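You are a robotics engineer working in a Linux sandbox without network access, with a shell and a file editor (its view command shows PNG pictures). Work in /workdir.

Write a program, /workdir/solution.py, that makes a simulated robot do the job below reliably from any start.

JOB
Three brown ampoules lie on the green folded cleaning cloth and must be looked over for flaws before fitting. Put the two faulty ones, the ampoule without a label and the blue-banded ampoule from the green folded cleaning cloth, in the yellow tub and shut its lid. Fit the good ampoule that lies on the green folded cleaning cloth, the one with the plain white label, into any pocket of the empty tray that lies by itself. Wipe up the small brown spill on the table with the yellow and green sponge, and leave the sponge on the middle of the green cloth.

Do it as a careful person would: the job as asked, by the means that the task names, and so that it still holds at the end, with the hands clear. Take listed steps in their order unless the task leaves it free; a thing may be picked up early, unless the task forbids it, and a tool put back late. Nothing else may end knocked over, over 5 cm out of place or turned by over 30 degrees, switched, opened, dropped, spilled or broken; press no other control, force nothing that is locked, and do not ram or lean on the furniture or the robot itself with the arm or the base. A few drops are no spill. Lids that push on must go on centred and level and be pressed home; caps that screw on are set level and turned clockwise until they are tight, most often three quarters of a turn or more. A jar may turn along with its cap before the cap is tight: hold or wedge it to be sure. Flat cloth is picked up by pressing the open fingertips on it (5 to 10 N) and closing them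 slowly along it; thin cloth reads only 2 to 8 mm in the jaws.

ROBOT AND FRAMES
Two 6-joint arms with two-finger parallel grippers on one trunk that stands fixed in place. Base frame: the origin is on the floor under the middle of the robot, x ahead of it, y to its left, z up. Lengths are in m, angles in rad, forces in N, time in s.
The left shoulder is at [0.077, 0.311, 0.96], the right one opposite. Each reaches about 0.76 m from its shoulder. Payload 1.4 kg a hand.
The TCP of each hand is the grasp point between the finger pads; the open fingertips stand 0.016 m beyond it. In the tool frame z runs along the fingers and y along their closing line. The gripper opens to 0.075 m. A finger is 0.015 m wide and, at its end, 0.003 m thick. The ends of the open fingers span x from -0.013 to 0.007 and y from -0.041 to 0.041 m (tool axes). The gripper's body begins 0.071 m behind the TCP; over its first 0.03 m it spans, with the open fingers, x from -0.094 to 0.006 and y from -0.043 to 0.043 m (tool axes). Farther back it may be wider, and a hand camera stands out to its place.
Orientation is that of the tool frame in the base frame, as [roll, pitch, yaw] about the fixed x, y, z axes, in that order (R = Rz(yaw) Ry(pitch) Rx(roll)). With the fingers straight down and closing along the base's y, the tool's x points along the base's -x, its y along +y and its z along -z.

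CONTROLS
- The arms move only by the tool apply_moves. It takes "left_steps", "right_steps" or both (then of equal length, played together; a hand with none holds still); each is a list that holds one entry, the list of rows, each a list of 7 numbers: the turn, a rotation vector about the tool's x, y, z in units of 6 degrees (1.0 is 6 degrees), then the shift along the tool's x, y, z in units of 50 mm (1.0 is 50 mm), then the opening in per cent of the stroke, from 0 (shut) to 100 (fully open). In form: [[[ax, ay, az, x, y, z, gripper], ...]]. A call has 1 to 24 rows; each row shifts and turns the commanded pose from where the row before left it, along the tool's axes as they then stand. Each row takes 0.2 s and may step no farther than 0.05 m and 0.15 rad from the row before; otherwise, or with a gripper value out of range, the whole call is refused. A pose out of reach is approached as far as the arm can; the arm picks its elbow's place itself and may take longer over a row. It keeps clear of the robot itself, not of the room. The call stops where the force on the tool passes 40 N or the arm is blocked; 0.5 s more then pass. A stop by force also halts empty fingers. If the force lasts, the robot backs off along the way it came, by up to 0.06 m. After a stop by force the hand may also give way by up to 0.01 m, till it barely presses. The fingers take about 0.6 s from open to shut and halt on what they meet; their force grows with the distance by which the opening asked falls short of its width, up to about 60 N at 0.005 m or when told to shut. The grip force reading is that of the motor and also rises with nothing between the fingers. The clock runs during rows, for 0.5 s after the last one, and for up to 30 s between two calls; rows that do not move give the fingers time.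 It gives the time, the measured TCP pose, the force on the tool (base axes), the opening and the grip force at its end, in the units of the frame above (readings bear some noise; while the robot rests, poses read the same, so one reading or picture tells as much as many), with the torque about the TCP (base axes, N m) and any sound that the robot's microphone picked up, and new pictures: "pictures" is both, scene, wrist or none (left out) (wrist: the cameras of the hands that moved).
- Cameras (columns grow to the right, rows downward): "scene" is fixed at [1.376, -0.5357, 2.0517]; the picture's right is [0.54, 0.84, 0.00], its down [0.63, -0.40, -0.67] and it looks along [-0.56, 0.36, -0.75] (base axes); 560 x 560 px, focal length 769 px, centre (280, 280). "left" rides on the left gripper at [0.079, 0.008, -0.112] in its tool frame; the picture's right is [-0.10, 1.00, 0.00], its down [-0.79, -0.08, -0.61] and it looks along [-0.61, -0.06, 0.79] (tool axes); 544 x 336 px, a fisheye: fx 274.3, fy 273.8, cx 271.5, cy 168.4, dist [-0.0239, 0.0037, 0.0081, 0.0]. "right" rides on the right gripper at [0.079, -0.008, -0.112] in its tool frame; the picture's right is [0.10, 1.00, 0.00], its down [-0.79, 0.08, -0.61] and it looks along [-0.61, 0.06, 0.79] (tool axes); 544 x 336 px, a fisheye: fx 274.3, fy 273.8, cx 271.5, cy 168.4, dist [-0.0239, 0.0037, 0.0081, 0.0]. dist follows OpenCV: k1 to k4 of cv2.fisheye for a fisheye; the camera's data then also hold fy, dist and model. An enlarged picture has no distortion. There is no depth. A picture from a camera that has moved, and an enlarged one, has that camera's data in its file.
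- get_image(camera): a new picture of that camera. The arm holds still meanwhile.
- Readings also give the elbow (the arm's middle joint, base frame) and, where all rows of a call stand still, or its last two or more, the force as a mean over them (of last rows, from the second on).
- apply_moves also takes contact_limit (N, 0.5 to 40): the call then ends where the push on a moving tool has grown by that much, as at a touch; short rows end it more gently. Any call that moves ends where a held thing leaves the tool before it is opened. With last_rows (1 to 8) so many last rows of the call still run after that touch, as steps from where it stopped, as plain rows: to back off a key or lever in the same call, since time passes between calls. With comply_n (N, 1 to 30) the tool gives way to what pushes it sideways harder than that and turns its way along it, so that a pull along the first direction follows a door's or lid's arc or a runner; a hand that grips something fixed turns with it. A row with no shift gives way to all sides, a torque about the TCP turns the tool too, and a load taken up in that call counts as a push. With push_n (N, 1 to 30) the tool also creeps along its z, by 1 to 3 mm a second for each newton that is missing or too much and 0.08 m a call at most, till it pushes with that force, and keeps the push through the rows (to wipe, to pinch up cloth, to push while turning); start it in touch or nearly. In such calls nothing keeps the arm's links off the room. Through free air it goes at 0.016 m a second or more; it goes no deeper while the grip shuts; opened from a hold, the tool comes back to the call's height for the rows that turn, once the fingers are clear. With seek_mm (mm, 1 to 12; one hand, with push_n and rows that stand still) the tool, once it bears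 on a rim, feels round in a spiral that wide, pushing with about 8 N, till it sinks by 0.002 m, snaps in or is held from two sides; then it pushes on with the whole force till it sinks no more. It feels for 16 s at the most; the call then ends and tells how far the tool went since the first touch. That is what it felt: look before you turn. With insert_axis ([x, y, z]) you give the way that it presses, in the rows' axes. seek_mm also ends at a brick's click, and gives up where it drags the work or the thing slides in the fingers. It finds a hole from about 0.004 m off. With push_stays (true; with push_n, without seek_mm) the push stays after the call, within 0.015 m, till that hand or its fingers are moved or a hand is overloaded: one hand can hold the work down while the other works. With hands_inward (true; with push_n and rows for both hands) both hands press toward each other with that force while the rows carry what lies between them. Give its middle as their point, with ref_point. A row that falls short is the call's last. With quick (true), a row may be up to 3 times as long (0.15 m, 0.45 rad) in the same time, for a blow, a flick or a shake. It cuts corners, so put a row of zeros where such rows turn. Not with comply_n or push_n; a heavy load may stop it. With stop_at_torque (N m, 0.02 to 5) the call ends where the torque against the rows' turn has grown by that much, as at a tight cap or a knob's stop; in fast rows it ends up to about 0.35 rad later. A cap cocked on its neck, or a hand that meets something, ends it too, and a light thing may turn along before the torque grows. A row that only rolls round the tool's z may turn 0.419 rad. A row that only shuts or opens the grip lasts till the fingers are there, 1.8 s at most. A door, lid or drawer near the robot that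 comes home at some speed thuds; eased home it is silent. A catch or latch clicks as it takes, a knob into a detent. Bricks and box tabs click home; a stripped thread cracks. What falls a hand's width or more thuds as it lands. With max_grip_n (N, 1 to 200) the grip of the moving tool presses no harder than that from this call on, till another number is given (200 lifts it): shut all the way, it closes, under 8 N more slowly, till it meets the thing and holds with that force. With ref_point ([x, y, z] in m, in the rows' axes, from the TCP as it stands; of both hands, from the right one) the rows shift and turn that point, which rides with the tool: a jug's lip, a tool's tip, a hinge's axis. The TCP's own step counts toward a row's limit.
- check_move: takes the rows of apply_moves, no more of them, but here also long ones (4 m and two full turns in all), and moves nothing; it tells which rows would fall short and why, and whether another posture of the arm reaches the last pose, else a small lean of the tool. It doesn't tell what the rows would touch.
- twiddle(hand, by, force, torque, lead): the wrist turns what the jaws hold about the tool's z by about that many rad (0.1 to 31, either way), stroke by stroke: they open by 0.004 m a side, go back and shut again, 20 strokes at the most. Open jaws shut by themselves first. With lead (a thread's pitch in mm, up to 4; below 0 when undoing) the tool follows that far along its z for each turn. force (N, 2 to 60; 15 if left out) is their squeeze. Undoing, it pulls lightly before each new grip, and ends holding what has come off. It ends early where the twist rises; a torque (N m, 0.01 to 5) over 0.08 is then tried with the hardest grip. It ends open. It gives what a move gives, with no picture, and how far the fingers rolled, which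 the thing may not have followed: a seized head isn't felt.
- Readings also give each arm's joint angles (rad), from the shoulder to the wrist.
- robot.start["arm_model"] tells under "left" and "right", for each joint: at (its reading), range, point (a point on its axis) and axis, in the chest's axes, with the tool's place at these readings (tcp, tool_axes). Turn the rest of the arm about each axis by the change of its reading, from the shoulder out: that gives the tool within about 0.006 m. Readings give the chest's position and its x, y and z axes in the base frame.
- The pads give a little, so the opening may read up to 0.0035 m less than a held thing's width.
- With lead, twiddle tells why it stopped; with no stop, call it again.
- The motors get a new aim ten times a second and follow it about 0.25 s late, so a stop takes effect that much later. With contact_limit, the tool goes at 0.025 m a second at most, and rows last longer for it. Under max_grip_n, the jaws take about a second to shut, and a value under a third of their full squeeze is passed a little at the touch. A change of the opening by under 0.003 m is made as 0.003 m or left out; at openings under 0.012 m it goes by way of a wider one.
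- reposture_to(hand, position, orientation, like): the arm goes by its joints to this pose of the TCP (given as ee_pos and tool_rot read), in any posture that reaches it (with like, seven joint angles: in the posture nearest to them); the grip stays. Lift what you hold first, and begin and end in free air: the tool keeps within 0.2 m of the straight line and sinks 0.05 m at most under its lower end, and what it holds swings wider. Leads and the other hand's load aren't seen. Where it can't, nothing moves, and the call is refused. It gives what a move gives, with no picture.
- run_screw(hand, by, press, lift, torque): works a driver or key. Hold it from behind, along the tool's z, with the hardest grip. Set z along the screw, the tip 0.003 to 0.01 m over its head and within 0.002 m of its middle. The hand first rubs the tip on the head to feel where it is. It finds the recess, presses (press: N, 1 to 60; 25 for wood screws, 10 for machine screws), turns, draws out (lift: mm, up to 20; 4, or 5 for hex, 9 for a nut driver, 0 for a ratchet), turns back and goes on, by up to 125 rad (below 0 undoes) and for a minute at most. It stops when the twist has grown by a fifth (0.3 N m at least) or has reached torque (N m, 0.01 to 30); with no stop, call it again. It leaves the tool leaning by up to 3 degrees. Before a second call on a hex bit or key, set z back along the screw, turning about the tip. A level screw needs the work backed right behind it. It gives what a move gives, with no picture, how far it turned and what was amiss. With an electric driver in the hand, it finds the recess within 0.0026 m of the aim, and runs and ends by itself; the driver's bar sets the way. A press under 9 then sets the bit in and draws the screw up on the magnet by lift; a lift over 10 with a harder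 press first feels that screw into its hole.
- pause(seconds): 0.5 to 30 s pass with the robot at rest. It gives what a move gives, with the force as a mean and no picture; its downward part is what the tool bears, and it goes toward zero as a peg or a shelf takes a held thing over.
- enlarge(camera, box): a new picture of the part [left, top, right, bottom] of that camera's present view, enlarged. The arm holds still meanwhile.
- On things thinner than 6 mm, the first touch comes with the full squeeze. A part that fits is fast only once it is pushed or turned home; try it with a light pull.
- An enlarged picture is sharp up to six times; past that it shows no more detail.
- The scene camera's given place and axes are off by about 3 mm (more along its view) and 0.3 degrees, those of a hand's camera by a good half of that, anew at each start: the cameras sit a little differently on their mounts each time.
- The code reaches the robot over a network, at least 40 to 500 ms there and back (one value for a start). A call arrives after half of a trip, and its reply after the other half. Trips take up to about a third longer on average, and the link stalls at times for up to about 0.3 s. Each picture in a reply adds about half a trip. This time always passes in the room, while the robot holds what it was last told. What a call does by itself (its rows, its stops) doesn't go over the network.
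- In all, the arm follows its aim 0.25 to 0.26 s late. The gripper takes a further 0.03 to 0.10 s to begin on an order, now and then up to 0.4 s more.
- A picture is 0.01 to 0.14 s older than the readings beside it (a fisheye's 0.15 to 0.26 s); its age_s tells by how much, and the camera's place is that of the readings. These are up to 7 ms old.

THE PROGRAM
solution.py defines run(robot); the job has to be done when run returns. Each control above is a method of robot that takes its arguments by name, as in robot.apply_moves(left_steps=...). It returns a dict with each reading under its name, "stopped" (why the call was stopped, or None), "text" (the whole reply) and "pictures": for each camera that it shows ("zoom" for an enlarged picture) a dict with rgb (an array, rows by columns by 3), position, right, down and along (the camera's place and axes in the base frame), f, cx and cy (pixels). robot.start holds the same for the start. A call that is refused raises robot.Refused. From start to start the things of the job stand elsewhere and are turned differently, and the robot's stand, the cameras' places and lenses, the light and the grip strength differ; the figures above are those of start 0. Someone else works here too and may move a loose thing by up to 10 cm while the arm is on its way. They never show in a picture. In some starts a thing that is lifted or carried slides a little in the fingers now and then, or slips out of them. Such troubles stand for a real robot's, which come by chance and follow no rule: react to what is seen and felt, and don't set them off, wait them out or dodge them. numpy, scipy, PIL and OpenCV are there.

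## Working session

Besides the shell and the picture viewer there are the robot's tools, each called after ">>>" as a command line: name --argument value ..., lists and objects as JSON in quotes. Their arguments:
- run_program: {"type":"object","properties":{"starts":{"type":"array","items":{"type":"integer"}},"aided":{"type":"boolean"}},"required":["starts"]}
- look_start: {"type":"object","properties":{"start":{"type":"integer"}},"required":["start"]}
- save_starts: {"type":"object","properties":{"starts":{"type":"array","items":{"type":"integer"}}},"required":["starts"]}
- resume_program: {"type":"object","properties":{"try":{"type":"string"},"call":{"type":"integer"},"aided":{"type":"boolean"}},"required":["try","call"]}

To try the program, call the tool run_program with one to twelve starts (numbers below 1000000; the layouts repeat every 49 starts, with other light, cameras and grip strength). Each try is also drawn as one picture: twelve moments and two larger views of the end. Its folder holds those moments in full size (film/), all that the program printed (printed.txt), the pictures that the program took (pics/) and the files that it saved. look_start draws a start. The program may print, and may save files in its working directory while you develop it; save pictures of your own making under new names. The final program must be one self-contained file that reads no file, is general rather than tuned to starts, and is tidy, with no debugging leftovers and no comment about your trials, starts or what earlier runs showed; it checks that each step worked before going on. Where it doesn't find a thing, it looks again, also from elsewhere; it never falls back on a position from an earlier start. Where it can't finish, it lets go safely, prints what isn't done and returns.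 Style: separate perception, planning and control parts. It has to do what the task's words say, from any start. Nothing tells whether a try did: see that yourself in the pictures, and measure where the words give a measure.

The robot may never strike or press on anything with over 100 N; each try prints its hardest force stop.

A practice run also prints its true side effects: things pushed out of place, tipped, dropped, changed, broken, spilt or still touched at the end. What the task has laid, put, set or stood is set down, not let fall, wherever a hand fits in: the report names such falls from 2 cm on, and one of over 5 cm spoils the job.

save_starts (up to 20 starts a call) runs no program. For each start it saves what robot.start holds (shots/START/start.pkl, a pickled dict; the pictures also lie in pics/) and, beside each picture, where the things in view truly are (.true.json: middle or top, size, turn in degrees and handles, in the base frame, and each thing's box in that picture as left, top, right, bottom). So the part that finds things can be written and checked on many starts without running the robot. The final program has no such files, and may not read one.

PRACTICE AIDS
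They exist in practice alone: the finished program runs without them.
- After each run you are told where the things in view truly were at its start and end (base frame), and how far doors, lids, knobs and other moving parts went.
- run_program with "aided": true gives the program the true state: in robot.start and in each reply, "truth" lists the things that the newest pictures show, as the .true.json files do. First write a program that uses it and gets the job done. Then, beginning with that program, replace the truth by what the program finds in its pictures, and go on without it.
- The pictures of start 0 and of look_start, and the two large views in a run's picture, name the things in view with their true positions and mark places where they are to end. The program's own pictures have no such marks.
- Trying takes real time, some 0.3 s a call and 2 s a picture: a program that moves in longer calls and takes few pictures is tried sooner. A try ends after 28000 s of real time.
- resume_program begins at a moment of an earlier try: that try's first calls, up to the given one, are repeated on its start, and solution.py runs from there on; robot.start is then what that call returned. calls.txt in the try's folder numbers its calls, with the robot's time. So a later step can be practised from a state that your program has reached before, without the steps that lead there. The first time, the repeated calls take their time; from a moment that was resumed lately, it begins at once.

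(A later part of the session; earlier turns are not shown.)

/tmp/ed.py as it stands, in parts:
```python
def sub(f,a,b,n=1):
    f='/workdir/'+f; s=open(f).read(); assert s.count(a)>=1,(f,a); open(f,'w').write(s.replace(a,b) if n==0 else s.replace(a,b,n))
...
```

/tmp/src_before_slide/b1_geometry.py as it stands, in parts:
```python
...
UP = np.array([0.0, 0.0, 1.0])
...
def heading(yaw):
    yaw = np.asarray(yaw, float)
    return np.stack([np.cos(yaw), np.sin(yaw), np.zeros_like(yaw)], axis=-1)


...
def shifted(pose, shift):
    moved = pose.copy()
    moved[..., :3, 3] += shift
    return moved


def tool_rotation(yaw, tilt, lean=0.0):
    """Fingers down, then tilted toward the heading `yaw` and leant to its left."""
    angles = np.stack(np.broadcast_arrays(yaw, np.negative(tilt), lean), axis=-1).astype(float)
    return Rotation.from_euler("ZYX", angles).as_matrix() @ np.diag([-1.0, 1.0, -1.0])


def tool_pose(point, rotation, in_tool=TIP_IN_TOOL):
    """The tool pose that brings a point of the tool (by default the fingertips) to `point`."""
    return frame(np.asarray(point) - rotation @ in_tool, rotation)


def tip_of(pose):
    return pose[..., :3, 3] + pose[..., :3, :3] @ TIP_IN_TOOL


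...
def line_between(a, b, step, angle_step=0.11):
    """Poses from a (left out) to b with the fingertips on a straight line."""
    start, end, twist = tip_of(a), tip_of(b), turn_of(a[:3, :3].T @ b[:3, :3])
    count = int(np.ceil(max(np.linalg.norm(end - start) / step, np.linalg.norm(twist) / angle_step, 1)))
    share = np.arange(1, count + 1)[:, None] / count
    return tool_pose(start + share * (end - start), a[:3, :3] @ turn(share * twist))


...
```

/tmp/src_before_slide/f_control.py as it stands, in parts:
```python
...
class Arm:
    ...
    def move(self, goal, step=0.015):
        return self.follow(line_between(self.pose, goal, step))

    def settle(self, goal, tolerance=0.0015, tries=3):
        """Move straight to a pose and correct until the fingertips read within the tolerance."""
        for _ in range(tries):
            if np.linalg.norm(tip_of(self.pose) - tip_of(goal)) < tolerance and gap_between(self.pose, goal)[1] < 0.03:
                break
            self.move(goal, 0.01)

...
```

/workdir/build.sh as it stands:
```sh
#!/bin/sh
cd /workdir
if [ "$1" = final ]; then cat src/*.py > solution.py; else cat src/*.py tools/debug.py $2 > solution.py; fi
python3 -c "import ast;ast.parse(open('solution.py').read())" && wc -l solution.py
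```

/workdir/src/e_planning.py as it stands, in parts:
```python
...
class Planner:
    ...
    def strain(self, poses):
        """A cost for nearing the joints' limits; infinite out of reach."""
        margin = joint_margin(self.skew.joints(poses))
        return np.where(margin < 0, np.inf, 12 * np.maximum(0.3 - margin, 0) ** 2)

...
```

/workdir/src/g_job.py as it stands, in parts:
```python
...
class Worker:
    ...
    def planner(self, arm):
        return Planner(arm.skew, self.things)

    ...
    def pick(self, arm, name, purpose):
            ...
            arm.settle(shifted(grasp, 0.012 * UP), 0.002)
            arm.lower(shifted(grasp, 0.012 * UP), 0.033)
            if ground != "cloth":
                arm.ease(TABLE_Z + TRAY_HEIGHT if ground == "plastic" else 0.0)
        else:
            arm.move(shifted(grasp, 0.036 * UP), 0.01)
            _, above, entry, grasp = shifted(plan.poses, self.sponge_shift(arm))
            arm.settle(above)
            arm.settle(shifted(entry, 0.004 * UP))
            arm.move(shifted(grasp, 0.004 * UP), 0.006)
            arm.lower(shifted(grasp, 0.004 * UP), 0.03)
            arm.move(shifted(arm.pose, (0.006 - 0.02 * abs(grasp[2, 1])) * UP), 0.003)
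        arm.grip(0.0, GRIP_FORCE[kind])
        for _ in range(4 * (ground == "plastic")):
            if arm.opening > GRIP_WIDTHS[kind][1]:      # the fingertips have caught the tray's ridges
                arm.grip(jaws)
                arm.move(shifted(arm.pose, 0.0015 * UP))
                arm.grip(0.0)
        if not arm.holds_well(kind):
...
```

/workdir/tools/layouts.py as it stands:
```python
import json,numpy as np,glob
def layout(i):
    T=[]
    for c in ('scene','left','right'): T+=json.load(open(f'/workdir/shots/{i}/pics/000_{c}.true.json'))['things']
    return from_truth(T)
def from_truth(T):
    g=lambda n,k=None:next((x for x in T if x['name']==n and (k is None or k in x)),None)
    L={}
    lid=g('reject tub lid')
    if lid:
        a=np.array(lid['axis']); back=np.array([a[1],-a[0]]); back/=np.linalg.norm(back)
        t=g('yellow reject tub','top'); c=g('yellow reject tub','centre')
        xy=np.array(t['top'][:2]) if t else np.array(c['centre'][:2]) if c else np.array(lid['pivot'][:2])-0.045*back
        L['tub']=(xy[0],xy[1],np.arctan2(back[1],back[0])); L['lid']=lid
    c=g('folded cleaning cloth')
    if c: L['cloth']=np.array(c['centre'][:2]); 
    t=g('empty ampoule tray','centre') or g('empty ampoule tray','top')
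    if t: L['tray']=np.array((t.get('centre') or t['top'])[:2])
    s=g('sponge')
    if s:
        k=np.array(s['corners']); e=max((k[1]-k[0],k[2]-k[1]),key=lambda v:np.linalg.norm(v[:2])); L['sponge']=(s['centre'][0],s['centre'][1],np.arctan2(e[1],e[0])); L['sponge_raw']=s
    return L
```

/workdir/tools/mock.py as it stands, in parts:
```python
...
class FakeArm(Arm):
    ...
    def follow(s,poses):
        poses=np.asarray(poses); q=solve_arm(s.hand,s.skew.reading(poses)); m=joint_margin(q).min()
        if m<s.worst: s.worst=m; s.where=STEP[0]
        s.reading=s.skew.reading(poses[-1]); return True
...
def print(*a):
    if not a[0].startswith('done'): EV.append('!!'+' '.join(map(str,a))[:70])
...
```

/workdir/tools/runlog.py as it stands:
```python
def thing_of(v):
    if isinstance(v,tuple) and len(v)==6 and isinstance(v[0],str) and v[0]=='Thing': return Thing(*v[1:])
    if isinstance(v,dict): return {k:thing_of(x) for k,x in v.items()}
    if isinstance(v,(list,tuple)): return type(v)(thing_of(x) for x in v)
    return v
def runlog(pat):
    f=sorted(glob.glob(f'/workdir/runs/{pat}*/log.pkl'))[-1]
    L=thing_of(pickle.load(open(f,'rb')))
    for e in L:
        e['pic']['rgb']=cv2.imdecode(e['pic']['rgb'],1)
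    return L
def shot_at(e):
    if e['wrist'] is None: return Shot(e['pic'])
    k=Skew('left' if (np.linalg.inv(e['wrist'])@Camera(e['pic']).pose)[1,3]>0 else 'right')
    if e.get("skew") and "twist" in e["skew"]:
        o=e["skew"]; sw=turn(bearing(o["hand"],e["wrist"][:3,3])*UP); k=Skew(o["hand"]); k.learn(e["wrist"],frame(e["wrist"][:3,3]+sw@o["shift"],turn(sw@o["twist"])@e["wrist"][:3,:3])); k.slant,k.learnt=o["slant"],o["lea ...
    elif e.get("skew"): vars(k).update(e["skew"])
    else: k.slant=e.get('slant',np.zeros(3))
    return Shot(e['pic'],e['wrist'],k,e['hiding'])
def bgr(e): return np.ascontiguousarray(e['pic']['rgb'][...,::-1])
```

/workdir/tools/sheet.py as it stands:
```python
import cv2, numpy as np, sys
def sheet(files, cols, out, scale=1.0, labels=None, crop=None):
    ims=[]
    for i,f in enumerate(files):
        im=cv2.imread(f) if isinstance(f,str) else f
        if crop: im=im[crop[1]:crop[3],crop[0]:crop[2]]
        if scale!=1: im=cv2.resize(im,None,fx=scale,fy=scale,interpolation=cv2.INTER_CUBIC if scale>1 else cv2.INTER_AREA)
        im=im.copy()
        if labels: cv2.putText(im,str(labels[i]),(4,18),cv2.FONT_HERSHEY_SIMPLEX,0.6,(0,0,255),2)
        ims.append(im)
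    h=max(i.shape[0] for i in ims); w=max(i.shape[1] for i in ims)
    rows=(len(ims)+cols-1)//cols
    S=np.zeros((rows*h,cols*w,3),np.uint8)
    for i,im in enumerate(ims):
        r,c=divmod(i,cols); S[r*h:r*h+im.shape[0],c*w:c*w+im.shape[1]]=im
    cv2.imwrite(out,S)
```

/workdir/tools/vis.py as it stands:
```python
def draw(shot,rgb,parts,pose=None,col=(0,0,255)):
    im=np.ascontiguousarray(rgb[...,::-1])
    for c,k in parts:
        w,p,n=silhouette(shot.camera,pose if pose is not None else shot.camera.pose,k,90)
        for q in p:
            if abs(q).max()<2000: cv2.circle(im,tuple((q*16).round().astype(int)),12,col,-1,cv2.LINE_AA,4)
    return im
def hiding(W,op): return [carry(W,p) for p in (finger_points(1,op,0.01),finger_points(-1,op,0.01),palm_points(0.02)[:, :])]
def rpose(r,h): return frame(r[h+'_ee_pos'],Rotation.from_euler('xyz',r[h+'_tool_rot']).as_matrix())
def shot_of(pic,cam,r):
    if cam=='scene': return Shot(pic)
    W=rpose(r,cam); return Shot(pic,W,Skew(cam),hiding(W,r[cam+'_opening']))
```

>>> resume_program --try "037_start75146" --call 229 --aided true

```text
start 75146: the program ran to its end; ended at 490 s after 130 calls; force stops 0; side effects: sponge was laid on the spill, not wiped over it; picture: runs/039_start75146/film.png
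truly, at the start (base frame, m): unlabelled ampoule middle [0.396, 0.22, 0.745], turned -90.0 degrees; yellow reject tub top [0.493, -0.106, 0.723], turned 124.0 degrees; blue-banded ampoule middle [0.396, 0.17, 0.745], turned -90.0 degrees; reject tub lid middle [0.435, -0.145, 0.856], turned to 120.2 degrees (shut 0.0, open 125.0); ampoule middle [0.396, 0.115, 0.745], turned -90.0 degrees; empty ampoule tray top [0.34, -0.03, 0.721], turned -90.0 degrees; sponge middle [0.46, -0.362, 0.736]; folded cleaning cloth middle [0.39, 0.17, 0.73], turned -90.0 degrees; empty ampoule tray middle [0.34, -0.03, 0.723], turned -90.0 degrees; yellow reject tub middle [0.494, -0.106, 0.767], turned 124.0 degrees; long carton flap middle [0.546, 0.628, 0.874], turned to 128.0 degrees (shut 0.0, open 170.0); short carton flap middle [0.414, 0.791, 0.824], turned to 3.9 degrees (shut 0.0, open 170.0); ampoule middle [0.508, 0.715, 0.782], turned -106.0 degrees; ampoule middle [0.509, 0.728, 0.775], turned 124.0 degrees
truly, at the end (base frame, m): yellow reject tub top [0.495, -0.105, 0.723], turned 124.0 degrees; reject tub lid middle [0.498, -0.104, 0.817], turned to -0.0 degrees (shut 0.0, open 125.0); ampoule middle [0.335, -0.013, 0.726], turned 87.0 degrees; empty ampoule tray top [0.335, -0.02, 0.721], turned -92.0 degrees; sponge middle [0.529, -0.413, 0.736]; folded cleaning cloth middle [0.39, 0.165, 0.73], turned -91.0 degrees; carton side panel middle [0.576, -0.429, 0.73], turned to 1.1 degrees (shut 86.0, open 0.0); carton front panel middle [0.607, -0.439, 0.738], turned to 1.1 degrees (shut 86.0, open 0.0); carton end flap middle [0.629, -0.368, 0.729], turned to 0.0 degrees (shut 0.0, open 92.0); carton end flap middle [0.582, -0.518, 0.721], turned to 90.0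 degrees (shut 0.0, open 92.0); carton side panel middle [0.639, -0.449, 0.73], turned to 1.1 degrees (shut 86.0, open 0.0); carton side panel middle [0.657, -0.285, 0.73], turned to 1.1 degrees (shut 86.0, open 0.0); carton end flap middle [0.69, -0.368, 0.721], turned to 90.0 degrees (shut 0.0, open 92.0); carton front panel middle [0.69, -0.285, 0.738], turned to 1.1 degrees (shut 86.0, open 0.0); filled medicine carton middle [0.69, -0.285, 0.72], turned -90.0 degrees; carton side panel middle [0.723, -0.285, 0.73], turned to 1.1 degrees (shut 86.0, open 0.0)
truly, parts that move: reject tub lid turns from 0 (shut) to 125 (open) degrees: 120.2 at the start, -0 to 120.2 on the way, -0 at the end; long carton flap turns from 0 (shut) to 170 (open) degrees: 128 at the start, 128 to 128 on the way, 128 at the end; short carton flap turns from 0 (shut) to 170 (open) degrees: 3.9 at the start, 3.9 to 3.9 on the way, 3.9 at the end; carton side panel turns from 86 (shut) to 0 (open) degrees: 1.2 at the start, 1.2 to 86 on the way, 1.2 at the end; carton end flap turns from 0 (shut) to 92 (open) degrees: 90 at the start, 0 to 90 on the way, 0 at the end; carton front panel turns from 86 (shut) to 0 (open) degrees: 1.2 at the start, 1.1 to 86 on the way, 1.1 at the end; carton side panel turns from 86 (shut) to 0 (open) degrees: 1.2 at the start, 1.2 to 1.2 on the way, 1.2 at the end; carton side panel turns from 86 (shut) to 0 (open) degrees: 1.2 at the start, 1.1 to 1.2 on the way, 1.1 at the end
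off 0 roll 0.0 run 68 tip side 3.4: true fwd 0 side 0 z 0.736 yaw 0 | seen True fwd -2 side 1 yaw 0
off -3 roll 0.0 run 68 tip side 4.5: true fwd 1 side -0 z 0.736 yaw 0 | seen True fwd -0 side -0 yaw -0
off 3 roll 0.0 run 68 tip side 3.6: true fwd 2 side 1 z 0.736 yaw 1 | seen True fwd 0 side 1 yaw 1
off -6 roll 0.0 run 68 tip side 2.9: true fwd 2 side -0 z 0.736 yaw -1 | seen True fwd 0 side -1 yaw -1
off 6 roll 0.0 run 68 tip side 4.6: true fwd 26 side 21 z 0.736 yaw 36 | seen False fwd 0 side 0 yaw 0
off -9 roll 0.0 run 68 tip side 3.2: true fwd 17 side -10 z 0.736 yaw -10 | seen True fwd 15 side -9 yaw -9
off 9 roll 0.0 run 68 tip side 2.4: true fwd 35 side 17 z 0.736 yaw 27 | seen False fwd 0 side 0 yaw 0
```

```bash
cd /workdir && cat > /tmp/body.py <<'EOF'
def MAIN(job):
    arm = job.arms['right']
    arm.move(shifted(arm.pose, 0.06 * UP))
    for x, y, yaw, tilt in ((.45, -.36, -76, 30), (.55, -.25, 10, 30), (.5, -.33, -35, 24), (.56, -.3, 45, 36), (.45, -.27, 0, 18), (.6, -.33, -10, 36)):
        grasp = tool_pose([x, y, 0.80], tool_rotation(np.radians(yaw), np.radians(tilt))); fwd = heading(np.radians(yaw)); side = np.cross(UP, fwd)
        if not np.isfinite(job.planner(arm).strain(grasp)): print('skip'); continue
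        entry = shifted(grasp, -0.068 * fwd); err = lambda g: f"{(tip_of(arm.pose) - tip_of(g)) @ side * 1000:.1f}"
        arm.move(shifted(grasp, 0.032 * UP)); out = []
        arm.settle(shifted(entry, 0.032 * UP)); arm.settle(entry); out.append('slide ' + err(entry) + ' |')
        for p in line_between(entry, grasp, 0.007): arm.follow([p]); out.append(err(p))
        arm.settle(shifted(grasp, 0.032 * UP)); out.append('  vert ' + err(grasp) + ' |')
        for p in line_between(shifted(grasp, 0.032 * UP), grasp, 0.0055): arm.follow([p]); out.append(err(p))
        arm.settle(shifted(grasp, 0.032 * UP)); out.append('  vert1 ' + err(grasp) + ' |')
        arm.move(shifted(grasp, 0.016 * UP), 0.008); out.append(err(grasp))
        arm.move(shifted(grasp, 0.032 * UP))
        print(x, y, yaw, *out)
EOF
python3 tools/mkresume.py 037_start75146 229 /tmp/body.py && ./build.sh dev /tmp/x.py
```

```text
{'cloth': (array([0.39 , 0.176, 0.72 ]), 0), 'tub': (array([ 0.5  , -0.106,  0.72 ]), -145), 'tray': (array([ 0.33 , -0.019,  0.72 ]), -2), 'sponge': (array([ 0.45 , -0.363,  0.72 ]), -76), 'spill': (array([ 0.332, -0.202,  0.72 ]), 0), 'plain': (array([ 0.332, -0.015,  0.726]), -1)}
2114 solution.py
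```

>>> resume_program --try "037_start75146" --call 229

```text
start 75146: the program ran to its end; ended at 511 s after 169 calls; force stops 0; side effects: sponge was laid on the spill, not wiped over it; picture: runs/040_start75146/film.png
truly, at the start (base frame, m): unlabelled ampoule middle [0.396, 0.22, 0.745], turned -90.0 degrees; yellow reject tub top [0.493, -0.106, 0.723], turned 124.0 degrees; blue-banded ampoule middle [0.396, 0.17, 0.745], turned -90.0 degrees; reject tub lid middle [0.435, -0.145, 0.856], turned to 120.2 degrees (shut 0.0, open 125.0); ampoule middle [0.396, 0.115, 0.745], turned -90.0 degrees; empty ampoule tray top [0.34, -0.03, 0.721], turned -90.0 degrees; sponge middle [0.46, -0.362, 0.736]; folded cleaning cloth middle [0.39, 0.17, 0.73], turned -90.0 degrees; empty ampoule tray middle [0.34, -0.03, 0.723], turned -90.0 degrees; yellow reject tub middle [0.494, -0.106, 0.767], turned 124.0 degrees; long carton flap middle [0.546, 0.628, 0.874], turned to 128.0 degrees (shut 0.0, open 170.0); short carton flap middle [0.414, 0.791, 0.824], turned to 3.9 degrees (shut 0.0, open 170.0); ampoule middle [0.508, 0.715, 0.782], turned -106.0 degrees; ampoule middle [0.509, 0.728, 0.775], turned 124.0 degrees
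truly, at the end (base frame, m): yellow reject tub top [0.495, -0.105, 0.723], turned 124.0 degrees; reject tub lid middle [0.498, -0.104, 0.817], turned to -0.0 degrees (shut 0.0, open 125.0); ampoule middle [0.335, -0.013, 0.726], turned 87.0 degrees; empty ampoule tray top [0.335, -0.02, 0.721], turned -92.0 degrees; sponge middle [0.46, -0.362, 0.736]; folded cleaning cloth middle [0.39, 0.165, 0.73], turned -91.0 degrees; carton end flap middle [0.605, -0.368, 0.729], turned to 0.0 degrees (shut 0.0, open 92.0); carton side panel middle [0.657, -0.285, 0.73], turned to 1.2 degrees (shut 86.0, open 0.0); carton front panel middle [0.69, -0.285, 0.738], turned to 1.2 degrees (shut 86.0, open 0.0); carton front panel middle [0.587, -0.44, 0.738], turned to 1.2 degrees (shut 86.0, open 0.0); filled medicine carton middle [0.69, -0.285, 0.72], turned -90.0 degrees; carton side panel middle [0.555, -0.432, 0.73], turned to 1.2 degrees (shut 86.0, open 0.0); carton end flap middle [0.69, -0.368, 0.721], turned to 90.0 degrees (shut 0.0, open 92.0); open medicine carton middle [0.587, -0.44, 0.72], turned 76.0 degrees; carton side panel middle [0.619, -0.448, 0.73], turned to 1.2 degrees (shut 86.0, open 0.0); carton side panel middle [0.723, -0.285, 0.73], turned to 1.2 degrees (shut 86.0, open 0.0)
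truly, parts that move: reject tub lid turns from 0 (shut) to 125 (open) degrees: 120.2 at the start, -0 to 120.2 on the way, -0 at the end; long carton flap turns from 0 (shut) to 170 (open) degrees: 128 at the start, 128 to 128 on the way, 128 at the end; short carton flap turns from 0 (shut) to 170 (open) degrees: 3.9 at the start, 3.9 to 3.9 on the way, 3.9 at the end; carton side panel turns from 86 (shut) to 0 (open) degrees: 1.2 at the start, 1.2 to 1.2 on the way, 1.2 at the end; carton end flap turns from 0 (shut) to 92 (open) degrees: 0 at the start, 0 to 0 on the way, 0 at the end; carton front panel turns from 86 (shut) to 0 (open) degrees: 1.2 at the start, 1.2 to 1.2 on the way, 1.2 at the end; carton side panel turns from 86 (shut) to 0 (open) degrees: 1.2 at the start, 1.2 to 1.2 on the way, 1.2 at the end; carton side panel turns from 86 (shut) to 0 (open) degrees: 1.2 at the start, 1.2 to 1.2 on the way, 1.2 at the end
0.45 -0.36 -76 slide 0.9 | -1.7 -0.5 1.7 -0.5 -1.6 1.9 1.0 0.5 0.2 3.3   vert 0.6 | -1.6 -2.1 -2.4 -1.8 -1.3 -1.8   vert1 -0.5 | -1.6
0.55 -0.25 10 slide 0.1 | -0.6 -0.7 -0.5 -0.6 -1.5 -1.9 -1.5 -1.0 -0.9 -1.5   vert -1.2 | 0.1 -0.5 -0.3 -0.9 -1.1 -0.5   vert1 0.4 | -0.6
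0.5 -0.33 -35 slide -0.1 | 0.0 -2.6 -1.3 -1.4 -0.6 -0.9 -0.9 -1.4 -1.9 -0.6   vert 0.5 | 0.4 -0.8 -0.9 -0.6 -1.1 -2.0   vert1 -0.2 | -1.5
0.56 -0.3 45 slide 0.1 | -3.7 0.5 -1.1 -2.6 -0.4 -1.6 -1.7 -0.3 -2.5 -2.0   vert -0.1 | 0.6 2.3 -1.0 1.5 -0.3 -1.4   vert1 -1.1 | 1.8
0.45 -0.27 0 slide 0.4 | -0.3 0.2 -0.8 -0.8 -0.1 -2.2 -0.3 -0.6 -0.1 0.1   vert 0.2 | 0.9 -1.0 0.6 -1.2 -0.1 -1.1   vert1 0.3 | -0.6
0.6 -0.33 -10 slide -1.1 | 0.4 -1.0 -0.1 -0.8 -1.8 1.6 -1.2 -0.2 -0.2 0.7   vert -0.8 | 0.2 -0.9 0.4 -0.7 -0.0 0.5   vert1 0.4 | -0.3
```

```bash
cd /workdir && python3 - <<'EOF'
exec(open('/workdir/tools/lib.py').read())
import json,glob
seen=set()
for f in glob.glob('shots/*/**/*.true.json',recursive=True):
    d=json.load(open(f)); d=d if isinstance(d,list) else d.get('things',d)
    for t in d:
        if 'long carton flap' in t['name']: seen.add(str({k:v for k,v in t.items() if k not in('box','corners','handles')}))
for r in ('039_start75146','038_start75146'):
    for e in runlog(r):
        for t in e['truth'] or []:
            if 'long carton flap' in t['name']: seen.add(str({k:v for k,v in t.items() if k not in('box','corners','handles')}))
for s in sorted(seen): print(s[:200])
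EOF
grep "go L" runs/037_start75146/debug.txt | sed 's/.*tip\[//; s/\].*//' | awk -F', ' '{print int($1/20)*20, int($2/20)*20, int($3/20)*20}' | sort | uniq -c | sort -k3 -n | tail -5
```

```text
{'name': 'long carton flap', 'centre': [0.546, 0.578, 0.874], 'moves': 'turns', 'axis': [1.0, 0.0, 0.0], 'pivot': [0.546, 0.617, 0.824], 'now': 128.0, 'shut_open': [0.0, 170.0]}
{'name': 'long carton flap', 'centre': [0.546, 0.628, 0.874], 'moves': 'turns', 'axis': [1.0, 0.0, 0.0], 'pivot': [0.546, 0.667, 0.824], 'now': 128.0, 'shut_open': [0.0, 170.0]}
{'name': 'long carton flap', 'centre': [0.546, 0.678, 0.874], 'moves': 'turns', 'axis': [1.0, 0.0, 0.0], 'pivot': [0.546, 0.717, 0.824], 'now': 128.0, 'shut_open': [0.0, 170.0]}
{'name': 'long carton flap', 'centre': [0.596, 0.578, 0.874], 'moves': 'turns', 'axis': [1.0, 0.0, 0.0], 'pivot': [0.596, 0.617, 0.824], 'now': 128.0, 'shut_open': [0.0, 170.0]}
{'name': 'long carton flap', 'centre': [0.596, 0.628, 0.874], 'moves': 'turns', 'axis': [1.0, 0.0, 0.0], 'pivot': [0.596, 0.667, 0.824], 'now': 128.0, 'shut_open': [0.0, 170.0]}
{'name': 'long carton flap', 'centre': [0.596, 0.678, 0.874], 'moves': 'turns', 'axis': [1.0, 0.0, 0.0], 'pivot': [0.596, 0.717, 0.824], 'now': 128.0, 'shut_open': [0.0, 170.0]}
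{'name': 'long carton flap', 'centre': [0.646, 0.578, 0.874], 'moves': 'turns', 'axis': [1.0, 0.0, 0.0], 'pivot': [0.646, 0.617, 0.824], 'now': 128.0, 'shut_open': [0.0, 170.0]}
{'name': 'long carton flap', 'centre': [0.646, 0.628, 0.874], 'moves': 'turns', 'axis': [1.0, 0.0, 0.0], 'pivot': [0.646, 0.667, 0.824], 'now': 128.0, 'shut_open': [0.0, 170.0]}
      5 320 180 860
      1 380 220 800
      9 320 280 940
      1 240 460 980
     21 220 460 980
```

```bash
cd /workdir && python3 - <<'EOF'
exec(open('/tmp/ed.py').read())
sub('src/f_control.py','''    def settle(self, goal''','''    def creep(self, goal):
        """Move straight to a pose in short calls, in which friction cannot lead the tool far astray."""
        for pose in line_between(self.pose, goal, 0.007):
            self.follow([pose])

    def settle(self, goal''')
sub('src/g_job.py','''            arm.settle(shifted(entry, 0.004 * UP))
            arm.move(shifted(grasp, 0.004 * UP), 0.006)
''','''            arm.creep(shifted(entry, 0.004 * UP))
            arm.settle(shifted(entry, 0.004 * UP))
            arm.creep(shifted(grasp, 0.004 * UP))
''')
EOF
for r in runs/037*; do echo -n "$(basename $r):$(grep -c sight_heel $r/debug.txt) "; done; echo; for r in 68432 75146; do awk '/> fit_good/{w=1} /> wipe/{w=0} w' runs/037_start$r/debug.txt | grep "sight_heel\|lies_seated\|grip\|lower\|PRINT" | sed 's/  */ /g; s/-> None//' | cut -c1-130; done
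```

```text
037_start14703:5 037_start21417:4 037_start28133:5 037_start34847:8 037_start41566:5 037_start48281:4 037_start54995:6 037_start61711:4 037_start68432:15 037_start75146:14 037_start81863:5 037_start88578:4 
[112] grip L 0.032  0.0314 tip[359, -6, 816] t7
[125] lower L tip[438, 117, 754] t6 0.033 -> True tip[437, 117, 741] t6 F[4.5, -2.7, 6.6]
[126] grip L 0 15  0.0096 tip[438, 120, 741] t6
[132] sight_heel L -> [-26.8, -4.2, 24.5] est [-5.8, -4.6, 37.1] held [-4.0, -1.6, 13.0] -7
[138] sight_heel L -> [-21.0, -6.5, 11.8] est [-0.8, -6.5, 25.5] held [-4.1, -1.8, 13.6] -7
[142] sight_heel L -> [-19.5, -6.1, 1.0] est [0.3, -6.0, 15.4] held [-5.7, -1.6, 16.2] -4
[149] sight_heel L -> [-23.9, -9.5, 11.9] est [-3.1, -9.2, 24.5] held [-5.0, -1.3, 15.1] -6
[155] sight_heel L -> [-20.4, -5.2, 11.6] est [-0.1, -5.2, 25.2] held [-4.9, -1.7, 14.5] -6
[159] sight_heel L -> [-16.3, -6.3, -1.3] est [2.9, -6.2, 13.8] held [-7.4, -1.5, 18.9] -2
[166] sight_heel L -> [-26.0, -8.6, 14.5] est [-4.7, -8.3, 26.5] held [-6.0, -1.9, 16.4] -6
[171] sight_heel L -> [-21.4, -6.3, 11.5] est [-1.2, -6.4, 25.1] held [-5.3, -1.7, 15.3] -6
[175] sight_heel L -> [-17.6, -6.2, -0.4] est [2.0, -6.0, 14.1] held [-7.1, -1.8, 18.0] -3
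[182] sight_heel L -> [-27.8, -4.1, 10.4] est [-6.8, -4.2, 22.9] held [-5.5, -1.7, 16.2] -6
[188] sight_heel L -> [-21.1, -7.0, 12.4] est [-0.9, -6.9, 26.1] held [-5.1, -1.6, 15.2] -6
[192] sight_heel L -> [-16.4, -5.9, -1.2] est [3.0, -5.7, 13.7] held [-7.9, -1.6, 19.0] -2
[199] sight_heel L -> [-28.0, -6.6, 12.4] est [-6.8, -6.7, 24.4] held [-6.2, -2.0, 16.4] -6
[204] sight_heel L -> [-23.3, -5.7, 11.1] est [-3.0, -5.8, 24.7] held [-5.3, -1.6, 15.3] -6
[208] sight_heel L -> [-20.8, -6.9, 2.1] est [-0.7, -6.8, 15.9] held [-5.4, -1.9, 15.8] -5
[209] grip L 0.021  0.0205 tip[370, -25, 734] t28
[213] lies_seated #58 -> True 
[213] PRINT done: fit the good ampoule into the tray
[117] grip L 0.032  0.0319 tip[313, 1, 813] t7
[131] lower L tip[388, 124, 754] t0 0.033 -> True tip[388, 124, 735] t0 F[2.3, -1.5, 6.5]
[132] grip L 0 15  0.0092 tip[387, 127, 735] t1
[138] sight_heel L -> [-19.5, 1.4, 31.6] est [2.2, 1.4, 42.9] held [-3.6, -0.6, 10.7] -5
[144] sight_heel L -> [-24.0, 9.5, 11.3] est [-3.6, 9.4, 24.8] held [-3.2, -0.6, 10.0] -5
[148] sight_heel L -> [-22.0, 5.7, 11.6] est [-1.7, 5.7, 25.3] held [-2.8, -0.6, 9.8] -5
[152] sight_heel L -> [-19.2, 6.6, 0.4] est [0.5, 6.5, 14.8] held [-4.5, -0.3, 12.3] -2
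[159] sight_heel L -> [-22.7, 5.0, 10.3] est [-1.8, 5.3, 23.0] held [-3.4, -0.4, 10.8] -5
[163] sight_heel L -> [-18.8, 6.2, 0.3] est [1.0, 6.4, 14.6] held [-4.9, -0.4, 12.5] -2
[169] sight_heel L -> [-26.0, 5.4, 13.6] est [-5.2, 5.3, 26.3] held [-3.6, -0.4, 11.0] -5
[175] sight_heel L -> [-21.1, 5.7, 11.2] est [-0.8, 5.9, 24.8] held [-2.9, -0.3, 10.4] -5
[179] sight_heel L -> [-18.3, 6.6, 0.3] est [1.3, 6.6, 14.8] held [-4.7, -0.3, 12.8] -2
[186] sight_heel L -> [-25.9, 5.3, 11.7] est [-5.0, 5.3, 24.4] held [-3.8, -0.5, 11.1] -5
[192] sight_heel L -> [-22.7, 5.0, 11.9] est [-2.4, 5.0, 25.4] held [-3.2, -0.6, 10.0] -5
[196] sight_heel L -> [-23.5, 6.4, 6.5] est [-3.2, 6.4, 20.1] held [-2.7, -0.3, 9.9] -5
[200] sight_heel L -> [-18.0, 6.2, -0.2] est [1.5, 6.2, 14.5] held [-5.0, -0.5, 13.1] -2
[207] sight_heel L -> [-21.8, 7.6, 4.7] est [-1.5, 7.8, 18.3] held [-3.8, -0.4, 11.1] -5
[208] grip L 0.021  0.0213 tip[329, -13, 732] t27
[212] lies_seated #56 -> True 
[212] PRINT done: fit the good ampoule into the tray
```

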